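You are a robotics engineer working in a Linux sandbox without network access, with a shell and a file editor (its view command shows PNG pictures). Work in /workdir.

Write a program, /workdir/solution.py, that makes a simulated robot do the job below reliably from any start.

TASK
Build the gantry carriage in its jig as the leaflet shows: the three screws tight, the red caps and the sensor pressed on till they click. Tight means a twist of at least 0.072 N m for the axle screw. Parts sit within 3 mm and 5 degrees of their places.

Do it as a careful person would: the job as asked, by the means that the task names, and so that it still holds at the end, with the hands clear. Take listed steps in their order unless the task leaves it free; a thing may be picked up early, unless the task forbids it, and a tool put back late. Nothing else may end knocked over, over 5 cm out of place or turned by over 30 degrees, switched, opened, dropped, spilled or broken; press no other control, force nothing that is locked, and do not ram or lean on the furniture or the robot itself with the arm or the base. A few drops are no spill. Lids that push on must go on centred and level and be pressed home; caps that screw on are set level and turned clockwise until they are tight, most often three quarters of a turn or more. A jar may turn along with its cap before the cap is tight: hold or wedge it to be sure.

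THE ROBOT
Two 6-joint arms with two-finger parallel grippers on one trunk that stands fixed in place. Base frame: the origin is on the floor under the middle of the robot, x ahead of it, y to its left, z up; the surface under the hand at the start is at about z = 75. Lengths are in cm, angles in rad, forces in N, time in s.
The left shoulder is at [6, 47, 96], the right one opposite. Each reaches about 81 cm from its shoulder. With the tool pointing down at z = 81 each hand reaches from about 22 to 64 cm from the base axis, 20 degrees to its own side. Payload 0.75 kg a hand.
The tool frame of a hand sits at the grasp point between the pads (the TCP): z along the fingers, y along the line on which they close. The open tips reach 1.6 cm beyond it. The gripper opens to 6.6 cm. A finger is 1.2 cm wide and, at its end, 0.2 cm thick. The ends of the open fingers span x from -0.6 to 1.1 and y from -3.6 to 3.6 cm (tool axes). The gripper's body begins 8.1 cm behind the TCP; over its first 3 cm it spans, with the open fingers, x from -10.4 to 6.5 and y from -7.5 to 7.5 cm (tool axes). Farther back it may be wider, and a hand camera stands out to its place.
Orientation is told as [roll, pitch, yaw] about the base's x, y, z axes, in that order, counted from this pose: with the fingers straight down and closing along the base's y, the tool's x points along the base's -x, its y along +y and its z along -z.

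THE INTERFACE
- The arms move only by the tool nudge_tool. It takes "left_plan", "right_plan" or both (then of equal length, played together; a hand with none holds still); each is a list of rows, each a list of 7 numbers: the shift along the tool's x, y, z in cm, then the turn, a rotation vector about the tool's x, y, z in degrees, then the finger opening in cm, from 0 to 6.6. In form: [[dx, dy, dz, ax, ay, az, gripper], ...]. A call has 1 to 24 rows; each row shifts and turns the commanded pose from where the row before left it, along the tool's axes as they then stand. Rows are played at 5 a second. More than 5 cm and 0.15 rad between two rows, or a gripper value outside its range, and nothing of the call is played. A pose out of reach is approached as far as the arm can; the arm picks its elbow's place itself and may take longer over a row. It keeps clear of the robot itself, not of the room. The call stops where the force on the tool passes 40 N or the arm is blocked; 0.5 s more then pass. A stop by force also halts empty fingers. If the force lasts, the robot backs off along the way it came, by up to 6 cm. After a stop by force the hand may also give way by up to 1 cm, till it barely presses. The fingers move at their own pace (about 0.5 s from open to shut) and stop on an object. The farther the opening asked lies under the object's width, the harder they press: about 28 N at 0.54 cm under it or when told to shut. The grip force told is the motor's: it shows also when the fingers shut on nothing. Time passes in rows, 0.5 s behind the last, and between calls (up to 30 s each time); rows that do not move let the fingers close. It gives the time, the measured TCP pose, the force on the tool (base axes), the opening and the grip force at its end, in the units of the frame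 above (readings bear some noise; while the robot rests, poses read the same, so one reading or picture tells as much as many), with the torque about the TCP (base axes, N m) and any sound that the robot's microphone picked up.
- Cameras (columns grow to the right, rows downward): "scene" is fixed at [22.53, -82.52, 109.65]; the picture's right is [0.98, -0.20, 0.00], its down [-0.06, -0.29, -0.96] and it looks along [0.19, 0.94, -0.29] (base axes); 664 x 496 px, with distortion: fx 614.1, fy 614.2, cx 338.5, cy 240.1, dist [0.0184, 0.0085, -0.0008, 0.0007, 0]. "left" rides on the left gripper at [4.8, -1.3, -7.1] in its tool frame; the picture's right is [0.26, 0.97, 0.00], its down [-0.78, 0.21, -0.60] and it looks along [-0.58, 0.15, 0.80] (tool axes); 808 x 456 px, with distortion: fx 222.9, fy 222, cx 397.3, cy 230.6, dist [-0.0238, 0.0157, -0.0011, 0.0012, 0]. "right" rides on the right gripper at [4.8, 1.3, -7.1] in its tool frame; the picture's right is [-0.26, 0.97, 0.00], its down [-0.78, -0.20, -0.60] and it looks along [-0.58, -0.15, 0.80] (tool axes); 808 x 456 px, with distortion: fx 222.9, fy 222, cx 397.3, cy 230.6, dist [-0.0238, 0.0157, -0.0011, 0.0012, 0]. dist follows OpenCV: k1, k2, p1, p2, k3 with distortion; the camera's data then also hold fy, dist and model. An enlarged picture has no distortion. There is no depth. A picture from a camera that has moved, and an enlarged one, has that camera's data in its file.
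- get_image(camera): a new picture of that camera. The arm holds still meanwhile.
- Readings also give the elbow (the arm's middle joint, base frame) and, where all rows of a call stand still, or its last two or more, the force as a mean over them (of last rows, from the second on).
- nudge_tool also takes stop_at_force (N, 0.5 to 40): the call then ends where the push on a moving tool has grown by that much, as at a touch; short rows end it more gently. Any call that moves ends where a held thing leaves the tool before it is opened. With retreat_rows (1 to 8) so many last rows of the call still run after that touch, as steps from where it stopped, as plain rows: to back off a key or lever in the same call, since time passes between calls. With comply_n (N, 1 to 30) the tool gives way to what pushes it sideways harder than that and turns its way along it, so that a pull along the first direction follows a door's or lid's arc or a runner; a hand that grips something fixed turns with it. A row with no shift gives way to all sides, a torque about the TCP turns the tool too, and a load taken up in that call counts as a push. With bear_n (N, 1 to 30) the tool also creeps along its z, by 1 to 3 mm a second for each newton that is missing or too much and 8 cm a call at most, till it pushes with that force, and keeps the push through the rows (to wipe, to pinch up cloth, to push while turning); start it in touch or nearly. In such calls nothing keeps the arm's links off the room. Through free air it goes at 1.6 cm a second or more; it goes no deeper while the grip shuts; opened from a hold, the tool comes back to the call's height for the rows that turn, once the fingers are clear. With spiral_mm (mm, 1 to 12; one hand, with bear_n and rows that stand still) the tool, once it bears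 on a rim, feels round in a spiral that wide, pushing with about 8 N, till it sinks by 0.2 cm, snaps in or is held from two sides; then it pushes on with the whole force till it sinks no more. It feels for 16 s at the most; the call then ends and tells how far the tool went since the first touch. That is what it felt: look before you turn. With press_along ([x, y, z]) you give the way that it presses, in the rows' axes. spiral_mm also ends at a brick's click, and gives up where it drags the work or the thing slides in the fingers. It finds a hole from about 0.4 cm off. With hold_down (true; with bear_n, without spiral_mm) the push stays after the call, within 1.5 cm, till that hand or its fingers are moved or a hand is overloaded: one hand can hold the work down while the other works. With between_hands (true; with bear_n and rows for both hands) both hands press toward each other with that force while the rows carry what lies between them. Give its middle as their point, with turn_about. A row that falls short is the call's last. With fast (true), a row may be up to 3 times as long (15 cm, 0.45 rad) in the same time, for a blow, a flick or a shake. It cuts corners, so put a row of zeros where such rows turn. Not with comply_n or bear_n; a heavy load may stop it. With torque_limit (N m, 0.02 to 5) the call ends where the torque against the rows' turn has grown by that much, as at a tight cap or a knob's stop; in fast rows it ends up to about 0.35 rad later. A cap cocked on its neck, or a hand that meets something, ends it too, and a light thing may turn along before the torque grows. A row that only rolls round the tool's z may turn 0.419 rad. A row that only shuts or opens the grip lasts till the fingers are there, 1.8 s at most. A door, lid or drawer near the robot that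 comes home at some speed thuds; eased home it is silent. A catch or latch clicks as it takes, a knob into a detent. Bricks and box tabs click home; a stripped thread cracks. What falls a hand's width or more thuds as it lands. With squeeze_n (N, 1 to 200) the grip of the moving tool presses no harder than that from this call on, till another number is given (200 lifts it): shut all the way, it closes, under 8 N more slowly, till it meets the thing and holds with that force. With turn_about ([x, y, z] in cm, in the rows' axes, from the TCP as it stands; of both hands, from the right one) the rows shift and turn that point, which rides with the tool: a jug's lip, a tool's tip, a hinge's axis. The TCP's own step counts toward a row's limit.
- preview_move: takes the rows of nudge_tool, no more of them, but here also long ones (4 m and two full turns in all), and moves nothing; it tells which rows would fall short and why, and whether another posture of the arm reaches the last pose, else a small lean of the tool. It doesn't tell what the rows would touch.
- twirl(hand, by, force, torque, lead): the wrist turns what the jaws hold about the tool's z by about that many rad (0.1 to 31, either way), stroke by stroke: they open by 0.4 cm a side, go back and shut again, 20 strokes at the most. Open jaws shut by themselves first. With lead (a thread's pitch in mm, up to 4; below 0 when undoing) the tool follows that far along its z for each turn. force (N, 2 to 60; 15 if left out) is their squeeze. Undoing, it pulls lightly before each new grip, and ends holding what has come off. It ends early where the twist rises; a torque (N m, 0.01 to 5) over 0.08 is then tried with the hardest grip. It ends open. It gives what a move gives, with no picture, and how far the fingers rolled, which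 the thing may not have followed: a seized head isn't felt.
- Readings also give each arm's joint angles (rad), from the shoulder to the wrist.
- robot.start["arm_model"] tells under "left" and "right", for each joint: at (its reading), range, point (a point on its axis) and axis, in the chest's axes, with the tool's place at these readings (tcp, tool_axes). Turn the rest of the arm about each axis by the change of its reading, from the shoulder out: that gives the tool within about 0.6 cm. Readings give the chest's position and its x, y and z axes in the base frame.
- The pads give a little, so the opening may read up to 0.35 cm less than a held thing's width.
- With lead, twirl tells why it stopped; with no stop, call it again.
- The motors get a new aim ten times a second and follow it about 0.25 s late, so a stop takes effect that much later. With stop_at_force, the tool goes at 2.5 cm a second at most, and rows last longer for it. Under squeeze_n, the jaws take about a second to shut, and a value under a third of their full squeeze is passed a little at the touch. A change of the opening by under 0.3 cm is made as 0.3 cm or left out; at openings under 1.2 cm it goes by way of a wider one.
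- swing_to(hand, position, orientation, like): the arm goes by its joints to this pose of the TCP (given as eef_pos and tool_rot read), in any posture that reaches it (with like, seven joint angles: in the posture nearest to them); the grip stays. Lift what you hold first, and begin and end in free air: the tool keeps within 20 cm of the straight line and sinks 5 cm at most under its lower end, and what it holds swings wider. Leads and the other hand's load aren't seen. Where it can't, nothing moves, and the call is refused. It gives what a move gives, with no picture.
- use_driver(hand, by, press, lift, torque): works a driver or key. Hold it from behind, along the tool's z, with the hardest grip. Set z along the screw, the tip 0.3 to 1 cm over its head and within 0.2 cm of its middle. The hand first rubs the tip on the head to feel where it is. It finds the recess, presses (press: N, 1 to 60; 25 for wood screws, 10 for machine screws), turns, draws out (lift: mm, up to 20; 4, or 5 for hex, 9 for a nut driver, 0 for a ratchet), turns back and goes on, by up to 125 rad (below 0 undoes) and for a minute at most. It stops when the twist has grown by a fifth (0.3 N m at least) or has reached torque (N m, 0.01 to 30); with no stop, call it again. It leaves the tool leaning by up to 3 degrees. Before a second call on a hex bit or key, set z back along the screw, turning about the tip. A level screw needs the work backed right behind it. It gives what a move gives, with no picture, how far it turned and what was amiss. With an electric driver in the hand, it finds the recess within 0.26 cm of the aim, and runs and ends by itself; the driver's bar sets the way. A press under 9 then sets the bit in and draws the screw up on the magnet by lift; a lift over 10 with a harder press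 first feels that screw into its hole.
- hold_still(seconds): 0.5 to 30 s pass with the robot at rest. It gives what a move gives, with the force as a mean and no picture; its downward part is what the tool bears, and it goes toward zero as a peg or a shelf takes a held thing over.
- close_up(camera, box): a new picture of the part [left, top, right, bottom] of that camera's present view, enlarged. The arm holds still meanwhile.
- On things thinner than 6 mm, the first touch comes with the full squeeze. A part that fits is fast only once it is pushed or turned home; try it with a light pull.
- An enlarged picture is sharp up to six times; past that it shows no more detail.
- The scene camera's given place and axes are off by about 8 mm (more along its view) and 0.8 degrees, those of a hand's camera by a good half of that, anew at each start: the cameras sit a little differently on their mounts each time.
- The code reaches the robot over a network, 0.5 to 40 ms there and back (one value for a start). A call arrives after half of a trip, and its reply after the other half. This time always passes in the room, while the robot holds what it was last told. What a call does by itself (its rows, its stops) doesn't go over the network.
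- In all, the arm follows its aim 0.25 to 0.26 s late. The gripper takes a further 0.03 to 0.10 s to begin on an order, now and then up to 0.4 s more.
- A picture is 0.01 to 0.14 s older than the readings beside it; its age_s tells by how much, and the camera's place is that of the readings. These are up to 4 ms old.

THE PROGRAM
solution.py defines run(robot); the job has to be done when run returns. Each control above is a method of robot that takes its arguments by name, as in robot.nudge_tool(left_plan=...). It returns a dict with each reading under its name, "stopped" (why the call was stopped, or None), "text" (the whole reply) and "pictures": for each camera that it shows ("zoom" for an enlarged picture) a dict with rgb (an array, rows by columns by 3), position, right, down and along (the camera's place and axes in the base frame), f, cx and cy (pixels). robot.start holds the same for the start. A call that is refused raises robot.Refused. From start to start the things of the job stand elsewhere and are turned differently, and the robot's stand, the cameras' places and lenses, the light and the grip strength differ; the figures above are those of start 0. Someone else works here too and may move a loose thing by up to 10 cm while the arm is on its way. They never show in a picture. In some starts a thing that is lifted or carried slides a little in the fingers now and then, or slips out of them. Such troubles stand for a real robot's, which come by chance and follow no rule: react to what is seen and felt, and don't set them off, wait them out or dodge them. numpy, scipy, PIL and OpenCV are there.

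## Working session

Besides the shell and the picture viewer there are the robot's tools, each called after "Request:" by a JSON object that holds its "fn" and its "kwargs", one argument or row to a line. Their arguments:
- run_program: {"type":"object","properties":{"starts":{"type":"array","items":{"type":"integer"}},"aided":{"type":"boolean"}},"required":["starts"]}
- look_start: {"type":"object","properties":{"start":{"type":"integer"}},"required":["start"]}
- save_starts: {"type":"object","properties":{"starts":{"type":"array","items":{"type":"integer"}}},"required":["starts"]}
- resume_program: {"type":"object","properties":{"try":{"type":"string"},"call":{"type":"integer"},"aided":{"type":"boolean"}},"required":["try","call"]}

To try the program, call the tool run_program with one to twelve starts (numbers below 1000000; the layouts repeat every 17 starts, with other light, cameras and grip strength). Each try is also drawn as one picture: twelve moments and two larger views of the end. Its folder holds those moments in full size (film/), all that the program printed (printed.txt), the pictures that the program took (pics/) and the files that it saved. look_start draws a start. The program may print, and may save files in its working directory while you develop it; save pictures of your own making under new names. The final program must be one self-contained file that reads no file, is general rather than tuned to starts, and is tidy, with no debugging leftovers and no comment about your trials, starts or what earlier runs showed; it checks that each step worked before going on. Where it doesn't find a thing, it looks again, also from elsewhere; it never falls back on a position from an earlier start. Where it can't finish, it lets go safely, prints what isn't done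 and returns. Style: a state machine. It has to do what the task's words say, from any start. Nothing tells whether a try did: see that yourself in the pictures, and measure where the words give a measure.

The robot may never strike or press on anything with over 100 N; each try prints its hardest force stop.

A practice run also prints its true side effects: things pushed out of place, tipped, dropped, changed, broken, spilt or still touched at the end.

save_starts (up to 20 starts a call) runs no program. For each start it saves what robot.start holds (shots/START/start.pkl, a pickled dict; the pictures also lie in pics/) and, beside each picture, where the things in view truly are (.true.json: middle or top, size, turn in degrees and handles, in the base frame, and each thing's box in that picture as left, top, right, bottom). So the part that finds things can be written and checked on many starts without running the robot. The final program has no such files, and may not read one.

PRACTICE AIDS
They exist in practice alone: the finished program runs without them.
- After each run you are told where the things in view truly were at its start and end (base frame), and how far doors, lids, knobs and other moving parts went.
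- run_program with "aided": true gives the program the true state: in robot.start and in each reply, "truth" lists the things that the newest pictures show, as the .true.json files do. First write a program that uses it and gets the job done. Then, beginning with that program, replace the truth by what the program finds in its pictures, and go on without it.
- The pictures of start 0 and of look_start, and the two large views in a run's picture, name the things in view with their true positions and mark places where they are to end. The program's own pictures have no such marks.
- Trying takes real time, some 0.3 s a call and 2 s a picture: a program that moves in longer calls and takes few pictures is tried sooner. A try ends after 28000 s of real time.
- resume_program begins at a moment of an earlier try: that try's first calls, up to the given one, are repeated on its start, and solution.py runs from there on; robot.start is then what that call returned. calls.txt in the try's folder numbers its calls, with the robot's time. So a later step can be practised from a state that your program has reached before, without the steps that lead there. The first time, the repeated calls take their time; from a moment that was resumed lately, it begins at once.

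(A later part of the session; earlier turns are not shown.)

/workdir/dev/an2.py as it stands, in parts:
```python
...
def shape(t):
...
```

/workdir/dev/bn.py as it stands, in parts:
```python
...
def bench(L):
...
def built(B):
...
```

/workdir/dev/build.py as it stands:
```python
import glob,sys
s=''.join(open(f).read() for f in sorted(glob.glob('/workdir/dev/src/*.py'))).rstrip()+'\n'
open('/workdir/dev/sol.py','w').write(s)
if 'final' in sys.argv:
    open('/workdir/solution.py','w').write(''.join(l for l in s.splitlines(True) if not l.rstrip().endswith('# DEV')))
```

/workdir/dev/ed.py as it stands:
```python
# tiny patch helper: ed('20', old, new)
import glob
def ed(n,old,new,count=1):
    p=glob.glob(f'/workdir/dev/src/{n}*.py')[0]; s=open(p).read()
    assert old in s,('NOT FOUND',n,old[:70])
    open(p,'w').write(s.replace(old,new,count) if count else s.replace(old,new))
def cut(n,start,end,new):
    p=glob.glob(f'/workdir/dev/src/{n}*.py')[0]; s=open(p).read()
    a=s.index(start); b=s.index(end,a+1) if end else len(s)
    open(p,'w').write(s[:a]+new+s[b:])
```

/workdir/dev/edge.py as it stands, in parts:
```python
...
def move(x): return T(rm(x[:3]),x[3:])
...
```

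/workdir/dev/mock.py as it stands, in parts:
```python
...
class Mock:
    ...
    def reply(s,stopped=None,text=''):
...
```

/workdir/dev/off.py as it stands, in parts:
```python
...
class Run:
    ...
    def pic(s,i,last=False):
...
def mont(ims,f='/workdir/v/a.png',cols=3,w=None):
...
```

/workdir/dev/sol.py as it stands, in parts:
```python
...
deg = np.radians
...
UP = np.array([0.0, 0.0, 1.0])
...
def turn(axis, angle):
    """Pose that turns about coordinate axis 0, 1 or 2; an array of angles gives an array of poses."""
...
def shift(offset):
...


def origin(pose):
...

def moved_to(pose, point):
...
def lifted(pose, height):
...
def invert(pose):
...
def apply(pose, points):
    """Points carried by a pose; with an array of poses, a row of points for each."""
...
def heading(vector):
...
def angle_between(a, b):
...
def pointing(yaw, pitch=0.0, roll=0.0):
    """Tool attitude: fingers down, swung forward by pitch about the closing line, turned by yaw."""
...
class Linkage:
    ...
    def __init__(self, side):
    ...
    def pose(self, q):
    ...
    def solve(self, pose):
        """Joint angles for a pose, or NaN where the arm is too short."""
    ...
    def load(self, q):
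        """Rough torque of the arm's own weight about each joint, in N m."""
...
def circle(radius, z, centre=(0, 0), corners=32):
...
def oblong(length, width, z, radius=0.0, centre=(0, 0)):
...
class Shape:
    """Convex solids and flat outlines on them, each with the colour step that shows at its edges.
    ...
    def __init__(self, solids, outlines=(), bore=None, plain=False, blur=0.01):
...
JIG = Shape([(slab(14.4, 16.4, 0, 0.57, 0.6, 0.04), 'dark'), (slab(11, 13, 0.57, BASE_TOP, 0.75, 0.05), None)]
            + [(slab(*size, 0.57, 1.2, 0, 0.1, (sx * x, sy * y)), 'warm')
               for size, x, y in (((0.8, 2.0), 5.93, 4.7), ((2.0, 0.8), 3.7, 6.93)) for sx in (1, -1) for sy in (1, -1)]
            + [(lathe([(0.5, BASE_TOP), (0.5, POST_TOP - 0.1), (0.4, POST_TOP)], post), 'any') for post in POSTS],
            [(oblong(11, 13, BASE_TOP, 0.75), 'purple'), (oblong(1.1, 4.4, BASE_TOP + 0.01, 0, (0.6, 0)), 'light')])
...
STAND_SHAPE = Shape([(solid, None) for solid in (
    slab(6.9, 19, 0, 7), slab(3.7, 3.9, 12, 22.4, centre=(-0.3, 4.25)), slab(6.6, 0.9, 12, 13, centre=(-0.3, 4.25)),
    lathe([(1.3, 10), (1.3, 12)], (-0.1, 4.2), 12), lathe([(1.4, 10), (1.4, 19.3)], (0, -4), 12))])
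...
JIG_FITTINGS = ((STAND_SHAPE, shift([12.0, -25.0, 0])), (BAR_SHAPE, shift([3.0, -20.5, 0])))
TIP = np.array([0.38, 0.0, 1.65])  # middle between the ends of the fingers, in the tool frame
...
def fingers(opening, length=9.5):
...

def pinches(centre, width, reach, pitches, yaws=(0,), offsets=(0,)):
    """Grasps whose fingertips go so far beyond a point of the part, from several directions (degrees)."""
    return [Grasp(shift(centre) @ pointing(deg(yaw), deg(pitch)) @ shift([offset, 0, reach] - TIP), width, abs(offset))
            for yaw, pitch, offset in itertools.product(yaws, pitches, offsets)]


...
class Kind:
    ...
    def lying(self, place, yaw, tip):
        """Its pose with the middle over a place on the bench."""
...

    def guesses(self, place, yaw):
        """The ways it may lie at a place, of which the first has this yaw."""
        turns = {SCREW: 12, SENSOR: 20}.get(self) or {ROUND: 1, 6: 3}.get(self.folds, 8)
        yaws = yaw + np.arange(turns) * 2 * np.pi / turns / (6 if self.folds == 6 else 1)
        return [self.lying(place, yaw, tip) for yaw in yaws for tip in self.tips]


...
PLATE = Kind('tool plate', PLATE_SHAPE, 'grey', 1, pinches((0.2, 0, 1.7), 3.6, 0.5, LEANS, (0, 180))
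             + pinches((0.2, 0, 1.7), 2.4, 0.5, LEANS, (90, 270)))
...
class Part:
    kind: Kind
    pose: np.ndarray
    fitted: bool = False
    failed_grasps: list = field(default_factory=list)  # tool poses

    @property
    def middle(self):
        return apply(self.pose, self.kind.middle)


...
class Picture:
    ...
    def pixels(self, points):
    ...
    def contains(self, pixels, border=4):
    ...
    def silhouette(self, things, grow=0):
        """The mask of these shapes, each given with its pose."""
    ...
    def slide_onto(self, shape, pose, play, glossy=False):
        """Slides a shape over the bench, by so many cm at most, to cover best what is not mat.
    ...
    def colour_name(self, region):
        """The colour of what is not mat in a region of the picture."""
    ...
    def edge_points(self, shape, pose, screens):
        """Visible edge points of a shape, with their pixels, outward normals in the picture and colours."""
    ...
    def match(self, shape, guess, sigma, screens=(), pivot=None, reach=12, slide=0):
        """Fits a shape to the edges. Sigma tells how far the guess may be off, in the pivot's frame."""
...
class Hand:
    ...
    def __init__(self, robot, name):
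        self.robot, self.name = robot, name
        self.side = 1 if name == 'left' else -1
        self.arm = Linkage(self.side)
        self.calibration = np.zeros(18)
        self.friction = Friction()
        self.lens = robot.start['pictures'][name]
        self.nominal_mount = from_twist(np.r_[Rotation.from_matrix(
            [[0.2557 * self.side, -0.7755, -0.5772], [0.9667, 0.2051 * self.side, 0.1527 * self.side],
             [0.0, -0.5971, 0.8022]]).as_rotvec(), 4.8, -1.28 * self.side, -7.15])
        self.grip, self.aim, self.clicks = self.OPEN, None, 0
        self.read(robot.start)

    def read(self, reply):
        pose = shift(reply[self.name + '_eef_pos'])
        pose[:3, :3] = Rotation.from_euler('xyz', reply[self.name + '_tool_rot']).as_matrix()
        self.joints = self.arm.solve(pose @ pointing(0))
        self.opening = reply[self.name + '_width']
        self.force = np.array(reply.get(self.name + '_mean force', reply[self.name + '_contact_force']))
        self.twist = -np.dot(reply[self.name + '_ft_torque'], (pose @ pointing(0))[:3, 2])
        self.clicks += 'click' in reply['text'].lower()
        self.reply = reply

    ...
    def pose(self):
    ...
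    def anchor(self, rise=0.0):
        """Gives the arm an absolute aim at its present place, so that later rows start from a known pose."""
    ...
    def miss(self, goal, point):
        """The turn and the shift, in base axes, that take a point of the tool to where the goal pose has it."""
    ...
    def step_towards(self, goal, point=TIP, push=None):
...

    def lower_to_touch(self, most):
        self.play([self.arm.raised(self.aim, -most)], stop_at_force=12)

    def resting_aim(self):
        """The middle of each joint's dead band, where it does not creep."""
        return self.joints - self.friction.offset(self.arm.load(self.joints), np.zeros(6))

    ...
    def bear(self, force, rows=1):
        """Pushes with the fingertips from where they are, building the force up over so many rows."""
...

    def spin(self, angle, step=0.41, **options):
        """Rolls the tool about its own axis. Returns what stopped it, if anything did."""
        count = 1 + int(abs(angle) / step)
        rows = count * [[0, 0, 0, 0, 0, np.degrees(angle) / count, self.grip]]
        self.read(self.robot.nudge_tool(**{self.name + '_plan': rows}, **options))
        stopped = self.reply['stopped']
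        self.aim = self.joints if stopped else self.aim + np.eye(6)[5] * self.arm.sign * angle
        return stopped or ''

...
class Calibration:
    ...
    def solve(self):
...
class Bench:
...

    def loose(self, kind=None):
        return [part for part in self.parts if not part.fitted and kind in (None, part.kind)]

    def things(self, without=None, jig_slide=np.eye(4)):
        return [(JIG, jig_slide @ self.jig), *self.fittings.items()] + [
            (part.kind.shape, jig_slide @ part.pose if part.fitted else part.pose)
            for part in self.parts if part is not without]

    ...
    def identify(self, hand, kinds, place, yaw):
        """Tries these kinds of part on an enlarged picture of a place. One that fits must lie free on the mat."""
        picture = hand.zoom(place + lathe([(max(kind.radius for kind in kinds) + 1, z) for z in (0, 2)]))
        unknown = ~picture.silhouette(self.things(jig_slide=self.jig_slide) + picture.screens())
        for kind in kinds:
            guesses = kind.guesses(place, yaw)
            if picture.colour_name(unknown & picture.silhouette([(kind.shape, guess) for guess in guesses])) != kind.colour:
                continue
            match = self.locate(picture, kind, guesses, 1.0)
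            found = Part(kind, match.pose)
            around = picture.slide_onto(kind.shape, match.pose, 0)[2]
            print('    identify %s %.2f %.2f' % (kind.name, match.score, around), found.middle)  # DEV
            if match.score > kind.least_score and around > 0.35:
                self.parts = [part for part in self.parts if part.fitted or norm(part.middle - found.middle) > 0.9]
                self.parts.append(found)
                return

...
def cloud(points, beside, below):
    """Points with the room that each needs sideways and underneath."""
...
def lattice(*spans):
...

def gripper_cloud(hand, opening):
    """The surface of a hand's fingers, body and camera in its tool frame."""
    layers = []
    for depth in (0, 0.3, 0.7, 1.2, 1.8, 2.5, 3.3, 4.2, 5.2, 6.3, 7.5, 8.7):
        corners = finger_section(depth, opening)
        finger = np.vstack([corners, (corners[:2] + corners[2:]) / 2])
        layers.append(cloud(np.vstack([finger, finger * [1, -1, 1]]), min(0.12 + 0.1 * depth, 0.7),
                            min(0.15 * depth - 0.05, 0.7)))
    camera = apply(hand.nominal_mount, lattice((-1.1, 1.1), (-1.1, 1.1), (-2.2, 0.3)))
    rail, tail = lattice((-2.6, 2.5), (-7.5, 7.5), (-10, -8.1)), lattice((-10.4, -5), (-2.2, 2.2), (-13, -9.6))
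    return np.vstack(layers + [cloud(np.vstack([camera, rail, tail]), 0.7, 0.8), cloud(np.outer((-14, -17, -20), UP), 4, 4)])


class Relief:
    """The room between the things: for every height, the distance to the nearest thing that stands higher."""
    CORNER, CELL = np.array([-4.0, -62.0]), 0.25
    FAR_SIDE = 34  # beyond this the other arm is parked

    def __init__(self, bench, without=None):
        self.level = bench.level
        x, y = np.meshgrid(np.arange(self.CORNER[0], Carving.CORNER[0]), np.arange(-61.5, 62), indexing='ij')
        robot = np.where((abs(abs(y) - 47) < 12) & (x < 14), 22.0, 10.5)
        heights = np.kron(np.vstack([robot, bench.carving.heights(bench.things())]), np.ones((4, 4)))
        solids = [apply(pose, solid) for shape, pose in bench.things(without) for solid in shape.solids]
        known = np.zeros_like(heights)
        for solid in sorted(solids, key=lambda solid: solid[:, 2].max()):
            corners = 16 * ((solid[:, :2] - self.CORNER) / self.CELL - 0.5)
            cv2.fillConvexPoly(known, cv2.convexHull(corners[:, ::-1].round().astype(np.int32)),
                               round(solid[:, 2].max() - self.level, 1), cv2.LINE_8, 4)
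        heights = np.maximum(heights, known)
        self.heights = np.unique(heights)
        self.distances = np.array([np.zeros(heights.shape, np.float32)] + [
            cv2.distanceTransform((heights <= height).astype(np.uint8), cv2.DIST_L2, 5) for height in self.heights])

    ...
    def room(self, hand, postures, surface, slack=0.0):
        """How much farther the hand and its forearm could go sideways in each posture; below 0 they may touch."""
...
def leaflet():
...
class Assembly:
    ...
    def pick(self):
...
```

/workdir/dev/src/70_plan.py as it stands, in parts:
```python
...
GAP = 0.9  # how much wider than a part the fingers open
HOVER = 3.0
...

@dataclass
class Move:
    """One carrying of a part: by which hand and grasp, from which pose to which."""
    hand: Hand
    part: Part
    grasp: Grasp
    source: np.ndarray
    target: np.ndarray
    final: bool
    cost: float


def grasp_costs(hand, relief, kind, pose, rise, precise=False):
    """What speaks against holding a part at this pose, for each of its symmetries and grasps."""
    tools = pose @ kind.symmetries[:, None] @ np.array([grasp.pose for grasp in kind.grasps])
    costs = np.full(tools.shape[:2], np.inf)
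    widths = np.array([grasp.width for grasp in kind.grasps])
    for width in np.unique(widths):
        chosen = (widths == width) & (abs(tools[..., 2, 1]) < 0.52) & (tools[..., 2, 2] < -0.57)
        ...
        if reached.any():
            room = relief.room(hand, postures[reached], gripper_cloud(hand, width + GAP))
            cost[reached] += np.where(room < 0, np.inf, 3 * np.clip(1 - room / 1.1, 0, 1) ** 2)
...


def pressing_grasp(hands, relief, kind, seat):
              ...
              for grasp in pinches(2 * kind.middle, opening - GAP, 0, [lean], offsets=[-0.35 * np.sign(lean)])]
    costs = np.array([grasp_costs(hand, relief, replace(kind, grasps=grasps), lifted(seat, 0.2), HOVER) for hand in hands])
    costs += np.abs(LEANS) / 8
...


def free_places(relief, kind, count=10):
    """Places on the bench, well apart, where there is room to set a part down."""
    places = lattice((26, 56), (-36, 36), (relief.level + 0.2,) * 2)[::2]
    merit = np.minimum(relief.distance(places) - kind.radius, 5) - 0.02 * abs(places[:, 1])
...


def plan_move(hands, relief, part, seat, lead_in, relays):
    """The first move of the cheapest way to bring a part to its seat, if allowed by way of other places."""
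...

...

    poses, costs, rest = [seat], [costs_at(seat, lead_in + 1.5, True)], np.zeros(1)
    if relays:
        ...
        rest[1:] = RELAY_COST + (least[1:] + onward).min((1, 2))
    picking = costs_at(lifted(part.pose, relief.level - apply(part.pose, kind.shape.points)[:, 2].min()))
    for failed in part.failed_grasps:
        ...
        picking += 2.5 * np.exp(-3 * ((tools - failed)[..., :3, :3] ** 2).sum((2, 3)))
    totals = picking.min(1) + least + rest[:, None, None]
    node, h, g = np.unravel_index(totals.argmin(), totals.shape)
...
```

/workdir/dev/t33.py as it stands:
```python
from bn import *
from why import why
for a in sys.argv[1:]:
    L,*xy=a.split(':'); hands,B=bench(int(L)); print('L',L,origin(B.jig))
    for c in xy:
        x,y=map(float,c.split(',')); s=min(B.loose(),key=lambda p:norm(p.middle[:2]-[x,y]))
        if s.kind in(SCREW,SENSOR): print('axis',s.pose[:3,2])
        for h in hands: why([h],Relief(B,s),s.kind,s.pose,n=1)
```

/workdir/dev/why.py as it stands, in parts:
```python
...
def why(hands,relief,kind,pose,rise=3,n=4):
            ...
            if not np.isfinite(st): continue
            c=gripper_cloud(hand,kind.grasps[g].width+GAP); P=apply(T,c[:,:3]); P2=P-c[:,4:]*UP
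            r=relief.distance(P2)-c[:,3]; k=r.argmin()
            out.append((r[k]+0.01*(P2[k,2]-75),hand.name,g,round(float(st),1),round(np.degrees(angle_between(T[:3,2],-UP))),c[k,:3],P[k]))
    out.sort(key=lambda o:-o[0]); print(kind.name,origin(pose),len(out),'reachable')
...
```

```bash
cd /workdir/dev; python3 - <<'E'
import glob,re
for d in sorted(glob.glob('/workdir/runs/0[345]*')):
    try: L=open(d+'/log.txt').read().splitlines()
    except: continue
    st='';step='';n=0;ev=[]
    for i,l in enumerate(L):
        if m:=re.match(r'([A-Z_]+) call \d+ t (\S+) w \d+ ?(.*)',l):
            st=m[1]
            if st=='PLAN': step=' '.join(m[3].split()[:3])
        if 'gripped' in l and l.startswith('    '): n+=1
        if ('left the tool' in l or 'slipped' in l) and st not in('RUN_DOWN','TIGHTEN') and (not ev or ev[-1][0]!=n): ev.append((n,'DROP',step,st))
        if (m:=re.match(r'\s+held (\S+) \[(.*?)\] \[(.*?)\]',l)) and i+1<len(L) and 'unmoved' in L[i+1] and float(L[i+1].split()[1])<float(m[1])-0.25 and (not ev or ev[-1][0]!=n): ev.append((n,step,re.sub(' +',' ',m[2]),'%.0f'%float(m[3].split()[1])))
    if ev and n>3: print(d[14:],n,'|'.join(' '.join(map(str,e)) for e in ev))
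E
grep -h "heard" /workdir/runs/05*/log.txt | sed 's/.*heard/heard/' | sort | uniq -c
```

```text
050_start120 15 3 lower hexagon spacer -0.37 0. 1.61 0|5 guide wheel on -0.54 0.08 -0.5  -5|10 tool plate -2.06 -0.56 2.38 1
050_start124 21 18 belt idler on  0.35 -0.16 -1.01 -2
050_start125 11 7 upper round spacer -1.22 0.02 1.58 -0|8 upper round spacer -0.8 -0.13 -1.28 -10|10 DROP tool plate PICK|11 tool plate 0.89 0.69 3.09 2
050_start126 11 2 lower round spacer  2.53 0.4 -1.28 11|7 upper round spacer -0.44 -0.02 1.48 -1|9 upper hexagon spacer 0.13 0.02 1.13 0|10 tool plate -0.39 0.04 -4.54 -1
050_start131 21 10 tool plate -0.67 -0.08 2.22 0|20 home sensor  1.59 -0.09 2.08 1
050_start134 22 10 DROP tool plate LAY_PLATE
050_start135 14 14 axle screw in  3.49 1.24 -1.15 -8
051_start17 6 2 idler cap on -0.34 -0.05 1.61 0|3 home sensor -0.12 -0.25 1.84 -0
      6 heard: snap']
```

```bash
cd /workdir/dev; python3 - <<'E'
from ed import *
# ---- kinds
cut('25','@dataclass\nclass Grasp','def pinches','''@dataclass
class Grasp:
    """A pose of the tool in a part's frame, the part's width there and what speaks against it.

    A rough grasp does not hold the part in a known way, and serves only to carry it elsewhere.
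    """
    pose: np.ndarray
    width: float
    cost: float
    rough: bool = False

    def holds(self, opening):
        return (0.3 if self.rough else self.width - 0.45) < opening < self.width + 0.2


''')
ed('25','''    def guesses(self''','''    def settled(self, pose, level):
        """How it comes to lie on the bench from about this pose."""
        tip = min(self.tips, key=lambda tip: abs(deg(tip) - angle_between(pose[:3, 2], UP)))
        yaw = heading(pose[:3, 2]) if tip else heading(pose[:3, 1]) - np.pi / 2
        return self.lying(np.r_[apply(pose, self.middle)[:2], level], yaw, tip)

    def guesses(self''')
ed('25','''    fitted: bool = False
''','''    fitted: bool = False
    credit: float = 1.0  # how sure it is that there is such a part
''')
# ---- hand
ed('40',"self.grip, self.aim, self.clicks = self.OPEN, None, 0","self.grip, self.aim, self.heard_click = self.OPEN, None, False")
ed('40',"self.clicks += 'click' in reply['text'].lower()","self.heard_click |= any(sound in reply['text'] for sound in ('snap', 'click'))")
cut('40','    def lower_to_touch','    def resting_aim','''    def sink(self, goal, point, beyond):
        """Lowers the tool gently towards a goal until it is held up or so far beyond. Tells how far short it stays."""
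        height, last = -self.miss(goal, point)[5], np.inf
        while -beyond < height < last - 0.06:
            self.step_towards(lifted(goal, height - 0.1), point, push=5)
            height, last = -self.miss(goal, point)[5], height
        return height

''')
ed('40','''    def spin(self''','''    def push_home(self, pushes):
        """Pushes down harder and harder until a click is heard."""
        with suppress(Trouble):
            for push in pushes:
                if not self.heard_click:
                    self.bear(-push * UP, rows=3)
                    print('    push', push, self.force, self.heard_click)  # DEV
        self.anchor()

    def spin(self''')
# ---- bench
cut('60','    def loose(self','    def things','''    def loose(self, kind=None):
        """The loose parts, the surest first."""
        return sorted((part for part in self.parts if not part.fitted and kind in (None, part.kind)),
                      key=lambda part: -part.credit)

''')
cut('60','            found = Part(kind, match.pose)','                self.parts = [part','''            around = picture.slide_onto(kind.shape, match.pose, 0)[2]
            found = Part(kind, kind.settled(match.pose, self.level), credit=match.score * around)
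            colour = picture.colour_name(picture.silhouette([(kind.shape, match.pose)]) & (picture.own_fingers == 0))
            print('    identify %s %.2f %.2f' % (kind.name, match.score, around), found.middle, colour)  # DEV
            if match.score > kind.least_score and around > 0.4 and colour == kind.colour:
''')
# ---- room
ed('65','''def gripper_cloud(hand, opening):
    """The surface of a hand's fingers, body and camera in its tool frame."""''','''def gripper_cloud(hand, opening, tight=False):
    """The surface of a hand's fingers, body and camera in its tool frame, with the usual or the least margins."""''')
cut('65',"    return np.vstack(layers + [cloud(np","\n\nclass Relief","""    surface = np.vstack(layers + [cloud(np.vstack([camera, rail, tail]), 0.7, 0.8)])
    surface[:, 3:] *= 0.25 if tight else 1
    return np.vstack([surface, cloud(np.outer((-14, -17, -20), UP), 4, 4)])
""")
ed('65',"def __init__(self, bench, without=None):","def __init__(self, bench, without=None, to_come=()):")
ed('65',"for shape, pose in bench.things(without) for solid","for shape, pose in (*bench.things(without), *to_come) for solid")
# ---- plan
ed('70',"def grasp_costs(hand, relief, kind, pose, rise, precise=False):","def grasp_costs(hand, relief, kind, pose, rise=HOVER, precise=False, tight=False):")
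ed('70',"gripper_cloud(hand, width + GAP))","gripper_cloud(hand, width + GAP, tight))")
ed('70',"lifted(seat, 0.2), HOVER) for","lifted(seat, 0.2)) for")
ed('70',"lattice((26, 56),","lattice((26, 50),")
cut('70','def plan_move','    poses, costs, rest','''def picking_costs(hands, relief, part, kind, tight=False):
    """What speaks against picking a part with each hand, symmetry and grasp of a kind. Failed attitudes count too."""
    costs = np.array([grasp_costs(hand, relief, kind, part.pose, tight=tight) for hand in hands])
    tools = part.pose @ kind.symmetries[:, None] @ np.array([grasp.pose for grasp in kind.grasps])
    return costs + sum(2.5 * np.exp(-3 * ((tools - failed)[..., :3, :3] ** 2).sum((2, 3))) for failed in part.failed_grasps)


def plan_move(hands, relief, part, seat, lead_in, relays):
    """The first move of the cheapest way to bring a part to its seat, if allowed by way of other places."""
    kind = part.kind

    def costs_at(pose, rise=HOVER, precise=False):
        return np.array([grasp_costs(hand, relief, kind, pose, rise, precise) for hand in hands])

''')
cut('70','    picking = costs_at(lifted','    totals =','    picking = picking_costs(hands, relief, part, kind)\n')
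open('src/70_plan.py','a').write('''''')
s=open('src/70_plan.py').read().rstrip()+'''


def rough_grasps(part):
    """Grasps across the middle of a part from all sides; those are better that meet it squarely."""
    if part.kind is PLATE:
        return [replace(grasp, rough=True) for grasp in PLATE.grasps]
    points, grasps = apply(part.pose, part.kind.shape.points), []
    for angle in deg(np.arange(0, 360, 15)):
        side = turn(2, heading(part.pose[:3, 1]) + angle)
        low, high = np.percentile(apply(invert(side), points), (0, 100), axis=0)
        askew = 3 * np.sin(2 * angle) ** 2 + np.sin(angle) ** 2 if len(part.kind.tips) > 1 else 0
        for grasp in pinches((low + high) / 2, np.ceil(5 * (high - low)[1] - 0.1) / 5, (high - low)[2] / 6,
                             range(-54, 55, 6), offsets=(-0.3, 0, 0.3)):
            grasps.append(Grasp(invert(part.pose) @ side @ grasp.pose, grasp.width, askew + 4 * grasp.cost, rough=True))
    return grasps


def plan_clearing(hands, relief, part):
    """The cheapest move that takes a part from an awkward place to one where it is easy to pick."""
    kind = replace(part.kind, folds=1, grasps=rough_grasps(part))
    picking = picking_costs(hands, relief, part, kind, tight=True)[:, 0]
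    best = picking.min(0).argsort()[:20]
    kind.grasps, picking = [kind.grasps[g] for g in best], picking[:, best]
    moves = [Move(hands[0], part, kind.grasps[0], part.pose, part.pose, False, np.inf)]
    for place, yaw in itertools.product(free_places(relief, part.kind), deg(np.arange(0, 360, 30))):
        target = shift(place * (1, 1, 0)) @ turn(2, yaw) @ shift(part.middle * (-1, -1, 0)) @ part.pose
        totals = picking + [grasp_costs(hand, relief, kind, target, tight=True)[0] for hand in hands]
        if totals.min() < min(move.cost for move in moves):
            h, g = np.unravel_index(totals.argmin(), totals.shape)
            onward = min(grasp_costs(hand, relief, part.kind, target).min() for hand in hands)
            moves.append(Move(hands[h], part, kind.grasps[g], part.pose, target, False, totals.min() + onward))
    return min(moves, key=lambda move: move.cost)


'''
open('src/70_plan.py','w').write(s)
E
python3 build.py
cat > t32.py <<'E'
from bn import *
for L in map(int,sys.argv[1:] or sorted(BN)):
    hands,B=bench(L); out=''; t0=time.time(); S=[s for s in leaflet() if s.gap is None]
    for p in B.loose():
        p.pose=p.kind.settled(p.pose,B.level)
        last=max(i for i,s in enumerate(S) if s.kind is p.kind)
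        r=Relief(B,p,[(q.kind.shape,q.pose) for q in built(B)[:last]]); c=picking_costs(hands,r,p,p.kind).min()
        if c>8:
            r=Relief(B,p); m=plan_clearing(hands,r,p); T=m.source@m.grasp.pose; h=m.hand
            out+='\n   %s %s %.0f -> %.1f'%(p.kind.name,p.middle[:2].round(),c,m.cost)
            if np.isfinite(m.cost):
                out+=' %s lean %.0f gcost %.1f w %.1f room %.2f to %s'%(h.name,np.degrees(angle_between(T[:3,2],-UP)),m.grasp.cost,m.grasp.width,r.room(h,h.arm.solve(T)[None],gripper_cloud(h,m.grasp.width+GAP,True))[0],origin(m.target)[:2].round())
    print('L%d'%L,origin(B.jig)[:2].round(),'%.0fs'%(time.time()-t0),out,flush=True)
E
time python3 t32.py
```

```text
L0 [39.  1.] 2s 
   axle screw [ 41. -15.] inf -> inf
L1 [39. -4.] 2s 
   axle screw [ 41. -31.] inf -> 6.8 right lean 6 gcost 2.0 w 1.8 room 0.19 to [ 28. -24.]
L2 [39.  1.] 2s 
   home sensor [58.  3.] inf -> 6.7 left lean 36 gcost 1.7 w 3.2 room 1.07 to [39. 25.]
   axle screw [ 41. -14.] inf -> inf
L3 [44.  6.] 3s 
   round spacer [56. -5.] inf -> 4.6 right lean 42 gcost 0.0 w 1.6 room 0.37 to [ 26. -18.]
   idler cap [ 51. -10.] inf -> 2.5 right lean 12 gcost 0.0 w 1.4 room 0.33 to [ 26. -26.]
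   guide wheel [61. -7.] inf -> inf
   axle screw [ 61. -10.] inf -> inf
L4 [44.  6.] 3s 
   idler cap [58.  1.] inf -> 3.8 left lean 36 gcost 0.0 w 1.4 room 1.42 to [48. 28.]
   axle screw [45. -5.] inf -> 3.1 right lean 18 gcost 0.0 w 1.8 room 0.20 to [ 30. -34.]
L5 [44. 11.] 3s 
   home sensor [ 51. -17.] inf -> 5.3 right lean 24 gcost 1.7 w 3.2 room 0.46 to [ 26. -23.]
   home sensor [ 48. -18.] inf -> 1.2 right lean 0 gcost 0.0 w 1.6 room 0.70 to [ 45. -28.]
L6 [45. -4.] 2s 
   axle screw [62. -0.] inf -> inf
L7 [39.  1.] 2s 
   axle screw [ 60. -26.] inf -> 2.0 right lean 24 gcost 0.0 w 1.8 room 0.92 to [ 30. -31.]
L8 [45. -5.] 2s 
   round spacer [ 65. -16.] inf -> 4.3 right lean 30 gcost 0.0 w 1.6 room 0.33 to [ 26. -18.]
L9 [39. -9.] 3s 
   axle screw [48. -3.] inf -> 7.8 left lean 18 gcost 1.2 w 1.8 room 0.22 to [33. 32.]
   axle screw [ 40. -25.] inf -> 3.7 right lean 12 gcost 0.8 w 1.8 room 0.44 to [ 25. -26.]
   axle screw [ 48. -25.] inf -> 4.4 right lean 24 gcost 0.8 w 1.8 room 0.20 to [ 25. -26.]
L10 [39. -9.] 3s 
   axle screw [ 32. -10.] inf -> 8.2 right lean 24 gcost 1.7 w 1.0 room 0.22 to [27. -3.]
   axle screw [ 52. -18.] inf -> 5.1 right lean 36 gcost 0.8 w 1.8 room 0.22 to [ 26. -31.]
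   axle screw [ 53. -18.] inf -> 1.8 right lean 6 gcost 0.0 w 1.8 room 0.51 to [25. -3.]
   belt idler [ 58. -33.] inf -> 7.2 right lean 18 gcost 1.2 w 2.4 room 0.05 to [26. -3.]
L11 [44.  6.] 1s 
L12 [40. -4.] 2s 
   axle screw [ 41. -31.] inf -> 6.9 right lean 6 gcost 2.0 w 1.8 room 0.19 to [26. -6.]
L13 [45. -5.] 1s 
L14 [39.  1.] 1s 
L15 [39. -4.] 1s 
L16 [45.  6.] 2s 
   axle screw [63. -4.] inf -> inf
real	0m36.518s
user	0m35.549s
sys	0m0.803s
```

```bash
cd /workdir/dev; sed -i 's/gripper_cloud(hand,kind.grasps\[g\].width+GAP)/gripper_cloud(hand,kind.grasps[g].width+GAP,kind.grasps[g].rough)/; s/r\[k\]+0.01\*(P2\[k,2\]-75)/r[k]+0.001*(P2[k,2]-75)/' why.py; sed -i 's/for h in hands: why(\[h\],Relief(B,s),s.kind,s.pose,n=1)/for h in hands: why([h],Relief(B,s),replace(s.kind,folds=1,grasps=rough_grasps(s)),s.pose,n=4)/' t33.py; python3 t33.py 3:61,-7 6:62,0 16:63,-4
```

```text
L 3 [44.41  5.78 75.  ]
guide wheel [61.22 -7.27 75.  ] 0 reachable
guide wheel [61.22 -7.27 75.  ] 95 reachable
   -0.17 right 903 0.7 42 [-2.38 -3.06 -4.65] [ 59.59 -10.44  82.14]
   -0.17 right 901 1.8 36 [-2.38 -5.43 -4.65] [ 60.19 -12.77  82.12]
   -0.17 right 902 1.6 36 [-2.38 -3.06 -4.65] [ 59.8  -10.42  81.95]
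   -0.17 right 904 0.7 42 [-2.38 -3.06 -4.65] [ 59.37 -10.45  81.94]
L 6 [44.66 -4.27 75.03]
axis [-0.95 -0.24  0.21]
axle screw [62.65 -0.17 75.25] 0 reachable
axle screw [62.65 -0.17 75.25] 2 reachable
   -0.17 right 1087 2.8 48 [-10.4  -2.2 -11.3] [46.17 -6.58 76.06]
   -0.17 right 1086 2.7 48 [-10.4  -2.2 -11.3] [45.99 -6.68 75.83]
L 16 [44.74  5.87 75.  ]
axis [0.98 0.01 0.21]
axle screw [62.42 -3.54 75.22] 0 reachable
axle screw [62.42 -3.54 75.22] 13 reachable
   -0.29 right 462 2.4 42 [ -0.  -0. -17.] [ 52.24 -10.19  88.77]
   -0.39 right 1190 2.2 42 [ -0.  -0. -17.] [52.72 -9.9  89.27]
   -0.39 right 464 2.8 42 [ -0.  -0. -17.] [52.62 -9.96 89.17]
   -0.44 right 463 2.6 42 [ -0.  -0. -17.] [ 52.43 -10.07  88.97]
```

```bash
cd /workdir/dev; cat > t37.py <<'E'
from bn import *
hands,B=bench(6); h=hands[1]; p=np.array([62.0,-0.3,75.4])
for lean in range(36,70,6):
    T=moved_to(pointing(heading(p-h.arm.shoulder),deg(lean)),p)@shift(-TIP); print(lean,h.arm.solve(T),h.arm.solve(lifted(T,3)), apply(T,np.array([[6.5,1.3,-7.5],[2.5,0,-8.1]]))[:,2])
print(pickle.load(open('/workdir/shots/0/start.pkl','rb'))['arm_model']['right'])
E
python3 t37.py | cut -c1-900
```

```text
36 [ 0.7   1.4   0.23  0.    0.88 -0.  ] [ 0.7   1.32  0.3   0.    0.89 -0.  ] [79.21 82.04]
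42 [0.7  1.21 0.67 0.   0.52 0.  ] [0.7  1.15 0.69 0.   0.57 0.  ] [78.1  81.23]
48 [ 0.7   1.15  0.85 -0.    0.3   0.  ] [ 0.7   1.09  0.87 -0.    0.34 -0.  ] [76.97 80.35]
54 [ 0.7   1.13  0.97  0.    0.1  -0.  ] [0.7  1.06 1.   0.   0.14 0.  ] [75.83 79.42]
60 [0.7  1.12 1.05 3.14 0.08 3.14] [ 0.7   1.05  1.08  3.14  0.04 -3.14] [74.67 78.44]
66 [ 0.7   1.14  1.1   3.14  0.25 -3.14] [ 0.7   1.06  1.14  3.14  0.21 -3.14] [73.53 77.43]
{'at': [0.906, 0.29182, 0.0, 1.23185, -0.00017, 1.64201, 0.90076], 'range': [[-3.05433, 3.05433], [-1.81514, 1.22173], [0.0, 0.0], [0.03491, 3.10669], [-3.05433, 3.05433], [-1.8326, 2.19911], [-3.05433, 3.05433]], 'point': [[6.0, -47.0, -4.81], [6.0, -47.0, 0.0], [6.0, -47.0, 0.0], [14.84, -35.72, 27.02], [27.17, -19.99, 27.96], [33.33, -12.13, 28.43], [33.17, -12.33, 17.96]], 'axis': [[0.0, 0.0, 1.0], [-0.7871, 0.6169, 0.0], [0.0, 0.0, 0.0], [-0.7871, 0.6169, 0.0], [0.6162, 0.7862, 0.0471], [-0.787, 0.6169, -0.0002], [-0.0147, -0.0191, -0.9997]], 'slides': [False, False, False, False, False, False, False], 'tcp': [33.04, -12.51, 8.46], 'tool_axes': [[-0.9999, -0.0043, 0.014], [-0.0045, 0.9998, -0.0191], [-0.0139, -0.0191, -0.9997]]}
```

```bash
cd /workdir/dev; cat off.py | head -50; grep -n "identify guide wheel" -B1 /workdir/runs/050_start122/log.txt /workdir/runs/049_start105/log.txt | grep -B1 "61\.\|60\." | cut -c1-150
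```

```text
# offline helpers: replay saved pictures
import sys,pickle,json,glob,time; sys.path.insert(0,'/workdir/dev')
from sol import *
np.set_printoptions(precision=2,suppress=True,linewidth=220)
KN={k.name:k for k in KINDS}
class Run:
    def __init__(s,run):
        s.run=run; s.D=pickle.load(open(f'/workdir/runs/{run}/data.pkl','rb')); s.start=s.D['start']; s.no=int(run.split('start')[1])
        s.H={n:Hand(s,n) for n in('left','right')}; s.L=s.D['pics']
    def pic(s,i,last=False):
        p=s.L[i]; h=s.H[p['hand']]; h.joints=p['joints']; h.opening=p['opening']
        h.calibration=[q for q in s.L if q['hand']==p['hand']][-1]['cal'] if last else p['cal']
        d=dict(p['data']); d['rgb']=cv2.imread(f'/workdir/runs/{s.run}/img/{i}.jpg') if d['rgb'] is None else cv2.imdecode(d['rgb'],1); return Picture(h,d)
    def show(s,i,gamma=1,best=True):
        p=s.pic(i); im=(255*(p.data['rgb']/255.)**gamma).astype('u1'); F={}
        for n,pose,sc in s.L[i]['fits']:
            if n not in F or sc>F[n][1] or not best: F[n]=(pose,sc)
        for k,(n,(pose,sc)) in enumerate(F.items()):
            draw(p,JIG if n=='jig' else fingers(p.opening) if n=='fingers' else KN[n].close_shape,pose,im)
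            cv2.putText(im,f'{n} {sc:.2f}',(5,50+25*k),0,.8,(255,255,0),2)
        cv2.putText(im,f'#{i} {p.hand.name} t={s.L[i]["time"]}',(5,22),0,.8,(255,255,0),2)
        return im
def truth(start):
    T={}
    for f in glob.glob(f'/workdir/shots/{start%17}/pics/*.true.json'):
        for t in json.load(open(f))['things']: T[tuple(t['centre'])]=t
    return list(T.values())
def mont(ims,f='/workdir/v/a.png',cols=3,w=None):
    ims=[np.clip(i,0,255).astype('u1') for i in ims]
    if w: ims=[cv2.resize(i,(w,int(w*ims[0].shape[0]/ims[0].shape[1])),interpolation=cv2.INTER_AREA) for i in ims]
    ims+=[ims[0]*0]*(-len(ims)%cols)
    cv2.imwrite(f,np.vstack([np.hstack(ims[k:k+cols]) for k in range(0,len(ims),cols)])[:,:,::-1])
def draw(p,shape,pose,im=None,col=(255,255,0),screens=()):
    im=p.data['rgb'].copy() if im is None else im
    for u in p.edge_points(shape,pose,screens)[1]: cv2.circle(im,(int(round(u[0])),int(round(u[1]))),1 if p.focal[0]>500 else 0,col,-1)
    return im
if __name__=='__main__':
    # off.py RUN indices cols width gamma
    R=Run(sys.argv[1]); I=eval('np.r_[%s]'%sys.argv[2]); a=sys.argv[3:]+[3,600,1][len(sys.argv)-3:]
    mont([R.show(i%len(R.L),float(a[2])) for i in I],cols=int(a[0]),w=int(a[1]))
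/workdir/runs/050_start122/log.txt-23-      pic #16
/workdir/runs/050_start122/log.txt:24:    identify guide wheel 0.94 0.99 [60.06 34.32 75.75]
--
/workdir/runs/050_start122/log.txt-37-      pic #24
/workdir/runs/050_start122/log.txt:38:    identify guide wheel 0.95 0.99 [60.12 10.27 75.6 ]
--
/workdir/runs/050_start122/log.txt-54-      pic #35
/workdir/runs/050_start122/log.txt:55:    identify guide wheel 0.81 0.98 [61.22 -7.27 75.66]
--
/workdir/runs/050_start122/log.txt-394-      pic #180
/workdir/runs/050_start122/log.txt:395:    identify guide wheel 0.77 0.97 [61.23 -7.3  75.7 ]
--
/workdir/runs/049_start105/log.txt-21-      pic #16
/workdir/runs/049_start105/log.txt:22:    identify guide wheel 0.94 0.99 [60.04 34.41 75.75]
--
/workdir/runs/049_start105/log.txt-39-      pic #25
/workdir/runs/049_start105/log.txt:40:    identify guide wheel 0.93 0.97 [60.09 10.37 75.52]
```

```bash
cd /workdir/dev; cat > t38.py <<'E'
from off import *
R=Run('050_start122'); ims=[]; jig=R.D['jig']; st=jig@JIG_FITTINGS[0][1]
box=Shape([(s,'any') for s in STAND_SHAPE.solids],[(oblong(6.9,19,7),'any')])
for i,l in enumerate(R.L[:60]):
    if l['hand']=='right' and np.any(l['data'].get('dist',0)) and l['cal'].any():
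        p=R.pic(i); c=p.pixels(apply(st,[0,5,5.]))
        if p.contains(c,60):
            M=np.float32([[3,0,250-3*c[0]],[0,3,200-3*c[1]]]); im=cv2.warpAffine(p.data['rgb'],M,(500,400),flags=cv2.INTER_CUBIC)
            for sh,pose in((box,st),(JIG,jig)):
                for u in p.edge_points(sh,pose,())[1]: cv2.circle(im,tuple(int(v) for v in M@np.r_[u,1]),1,(255,0,0),-1)
            ims.append(im)
mont(ims[:6],cols=3)
E
python3 t38.py
```

```text
(no output)
```

View /workdir/v/a.png

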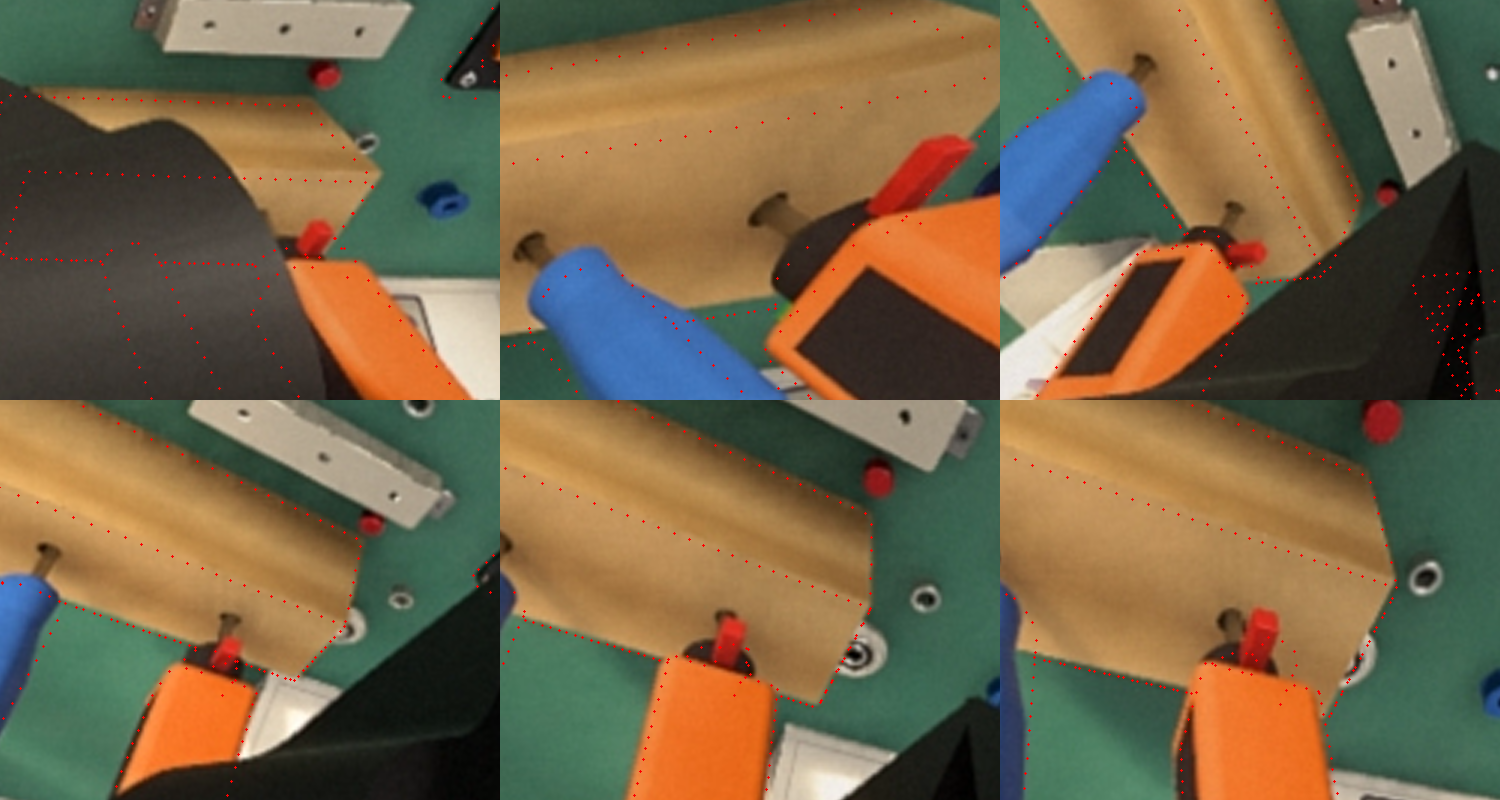

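```bash
cd /workdir/dev; python3 - <<'E'
from ed import *
cut('70','def rough_grasps','def plan_clearing','''def rough_grasps(part):
    """Grasps across a part from all sides, with the fingertips just off the mat. Those that meet it squarely are best."""
    if part.kind is PLATE:
        return PLATE.grasps
    points, grasps = apply(part.pose, part.kind.shape.points), []
    for angle in deg(np.arange(0, 360, 15)):
        side = turn(2, heading(part.pose[:3, 1]) + angle)
        low, high = np.percentile(apply(invert(side), points), (0, 100), axis=0)
        width = np.ceil(5 * (high - low)[1] - 0.1) / 5
        tips = fingers(width + GAP, 0.02).points - TIP
        askew = 3 * np.sin(2 * angle) ** 2 + np.sin(angle) ** 2 if len(part.kind.tips) > 1 else 0
        for pitch, roll, offset in itertools.product(deg(np.arange(-54, 55, 3)), (-1, 0, 1), (-0.3, 0, 0.3)):
            attitude = pointing(0, pitch, roll * min(0.4 / width, 0.2))
            place = np.r_[(low + high)[:2] / 2 + (0.25 * np.sin(pitch) + offset, 0), low[2] + 0.1 - (tips @ attitude[2, :3]).min()]
            grasps.append(Grasp(invert(part.pose) @ side @ shift(place) @ attitude @ shift(-TIP), width,
                                askew + 4 * abs(offset), rough=True))
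    return grasps


''')
ed('65',"""    surface = np.vstack(layers + [cloud(np.vstack([camera, rail, tail]), 0.7, 0.8)])
    surface[:, 3:] *= 0.25 if tight else 1
    return np.vstack([surface, cloud(np.outer((-14, -17, -20), UP), 4, 4)])
""","""    surface = np.vstack(layers + [cloud(np.vstack([camera, rail, tail]), 0.7, 0.8), cloud(np.outer((-14, -17, -20), UP), 4, 4)])
    if tight:
        surface[:, 3:] -= np.clip(0.75 * surface[:, 3:], 0, 0.6)
    return surface
""")
E
python3 build.py; time python3 t32.py 2 3 6 8 9 10 16
```

```text
L2 [39.  1.] 3s 
   home sensor [58.  3.] inf -> 6.7 left lean 36 gcost 1.7 w 3.2 room 1.07 to [39. 25.]
   axle screw [ 41. -14.] inf -> 13.5 right lean 40 gcost 3.7 w 1.8 room 0.21 to [ 27. -25.]
L3 [44.  6.] 5s 
   round spacer [56. -5.] inf -> 5.4 right lean 42 gcost 0.0 w 1.6 room 0.17 to [ 26. -18.]
   idler cap [ 51. -10.] inf -> 3.1 right lean 12 gcost 0.0 w 1.4 room 0.17 to [ 26. -26.]
   guide wheel [61. -7.] inf -> inf
   axle screw [ 61. -10.] inf -> inf
L6 [45. -4.] 3s 
   axle screw [62. -0.] inf -> 15.5 right lean 48 gcost 2.9 w 1.2 room 2.92 to [ 31. -29.]
L8 [45. -5.] 2s 
   round spacer [ 65. -16.] inf -> 4.4 right lean 30 gcost 0.0 w 1.6 room 0.32 to [ 26. -18.]
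L9 [39. -9.] 4s 
   axle screw [48. -3.] inf -> 5.8 left lean 26 gcost 0.0 w 1.8 room 0.71 to [49. 33.]
   axle screw [ 40. -25.] inf -> 3.8 right lean 12 gcost 0.8 w 1.8 room 0.44 to [ 25. -26.]
   axle screw [ 48. -25.] inf -> 4.4 right lean 24 gcost 0.8 w 1.8 room 0.20 to [ 25. -26.]
L10 [39. -9.] 5s 
   axle screw [ 32. -10.] inf -> 4.2 right lean 15 gcost 0.0 w 1.8 room 0.46 to [26. -2.]
   axle screw [ 52. -18.] inf -> 5.1 right lean 36 gcost 0.8 w 1.8 room 0.22 to [ 26. -31.]
   axle screw [ 53. -18.] inf -> 1.8 right lean 6 gcost 0.0 w 1.8 room 0.51 to [25. -3.]
   belt idler [ 58. -33.] inf -> 3.8 right lean 10 gcost 0.0 w 2.4 room 0.32 to [26. -3.]
L16 [45.  6.] 2s 
   axle screw [63. -4.] inf -> inf
real	0m24.729s
user	0m24.103s
sys	0m0.531s
```

```bash
cd /workdir/dev; sed -i 's/g,round(float(st),1)/g,"w%.1f roll %.0f yaw %.0f"%(kind.grasps[g].width,np.degrees(T[2,1]),np.degrees(heading(T[:3,2]))),round(float(st),1)/' why.py; sed -i 's/n=4)/n=6)/' t33.py;  python3 t33.py 3:61,-7 6:62,0 16:63,-4
```

```text
L 3 [44.41  5.78 75.  ]
guide wheel [61.22 -7.27 75.  ] 0 reachable
guide wheel [61.22 -7.27 75.  ] 626 reachable
   -0.17 right 5312 w4.0 roll -6 yaw -1 0.9 51 [-2.38 -3.06 -4.65] [58.71 -9.86 82.13]
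   -0.17 right 5643 w4.0 roll -6 yaw 14 1.0 51 [-2.38 -3.06 -4.65] [ 58.9  -10.62  82.13]
   -0.17 right 5644 w4.0 roll -6 yaw 14 1.0 51 [-2.38 -3.06 -4.65] [ 59.18 -10.52  82.13]
   -0.17 right 5310 w4.0 roll -6 yaw -1 0.6 51 [-2.38 -3.06 -4.65] [58.11 -9.9  82.13]
   -0.17 right 5311 w4.0 roll -6 yaw -1 0.7 51 [-2.38 -3.06 -4.65] [58.41 -9.88 82.13]
   -0.17 right 5645 w4.0 roll -6 yaw 14 0.9 51 [-2.38 -3.06 -4.65] [ 59.46 -10.43  82.13]
L 6 [44.66 -4.27 75.03]
axis [-0.95 -0.24  0.21]
axle screw [62.65 -0.17 75.25] 2 reachable
   3.28 left 645 w1.8 roll 11 yaw -51 2.7 49 [ 2.5 -7.5 -8.1] [50.25  3.27 79.14]
   -0.18 left 4679 w1.8 roll 11 yaw -55 2.7 52 [-10.4  -2.2 -11.3] [51.45 13.26 75.14]
axle screw [62.65 -0.17 75.25] 19 reachable
   3.47 right 2986 w1.4 roll 11 yaw 53 2.5 52 [ 6.64  2.9  -8.26] [51.81 -6.5  77.68]
   3.18 right 2634 w1.2 roll 11 yaw 41 2.4 46 [ 7.2   0.78 -8.26] [51.24 -5.87 78.  ]
   3.12 right 2976 w1.4 roll 11 yaw 54 2.4 49 [ 6.64  2.9  -8.26] [51.73 -6.74 78.26]
   2.93 right 3294 w1.6 roll -11 yaw 48 2.4 46 [ 2.5  7.5 -8.1] [50.21 -3.42 79.54]
   2.92 right 2640 w1.2 roll 0 yaw 29 2.5 48 [ 6.64  2.9  -8.26] [50.22 -3.49 77.47]
   2.52 right 7037 w1.6 roll 11 yaw 47 2.7 43 [-10.4  -2.2  -9.6] [ 51.76 -12.66  76.42]
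L 16 [44.74  5.87 75.  ]
axis [0.98 0.01 0.21]
axle screw [62.42 -3.54 75.22] 0 reachable
axle screw [62.42 -3.54 75.22] 99 reachable
   -0.17 right 6957 w1.4 roll -11 yaw 20 1.9 46 [ 2.37 -4.15 -5.85] [59.12 -9.91 80.34]
   -0.17 right 6967 w1.4 roll -11 yaw 21 1.8 49 [ 2.37 -4.15 -5.85] [59.25 -9.92 80.01]
   -0.17 right 6968 w1.4 roll -11 yaw 21 2.2 49 [ 2.37 -4.15 -5.85] [59.51 -9.76 80.01]
   -0.17 right 6951 w1.4 roll -0 yaw 31 2.0 42 [ 2.37 -4.15 -5.85] [ 59.73 -10.54  79.67]
   -0.17 right 6977 w1.4 roll -11 yaw 22 2.0 52 [ 2.37 -4.15 -5.85] [59.4  -9.91 79.66]
   -0.17 right 6645 w1.2 roll -0 yaw 16 1.8 51 [ 2.37 -4.05 -7.05] [56.56 -9.73 79.41]
```

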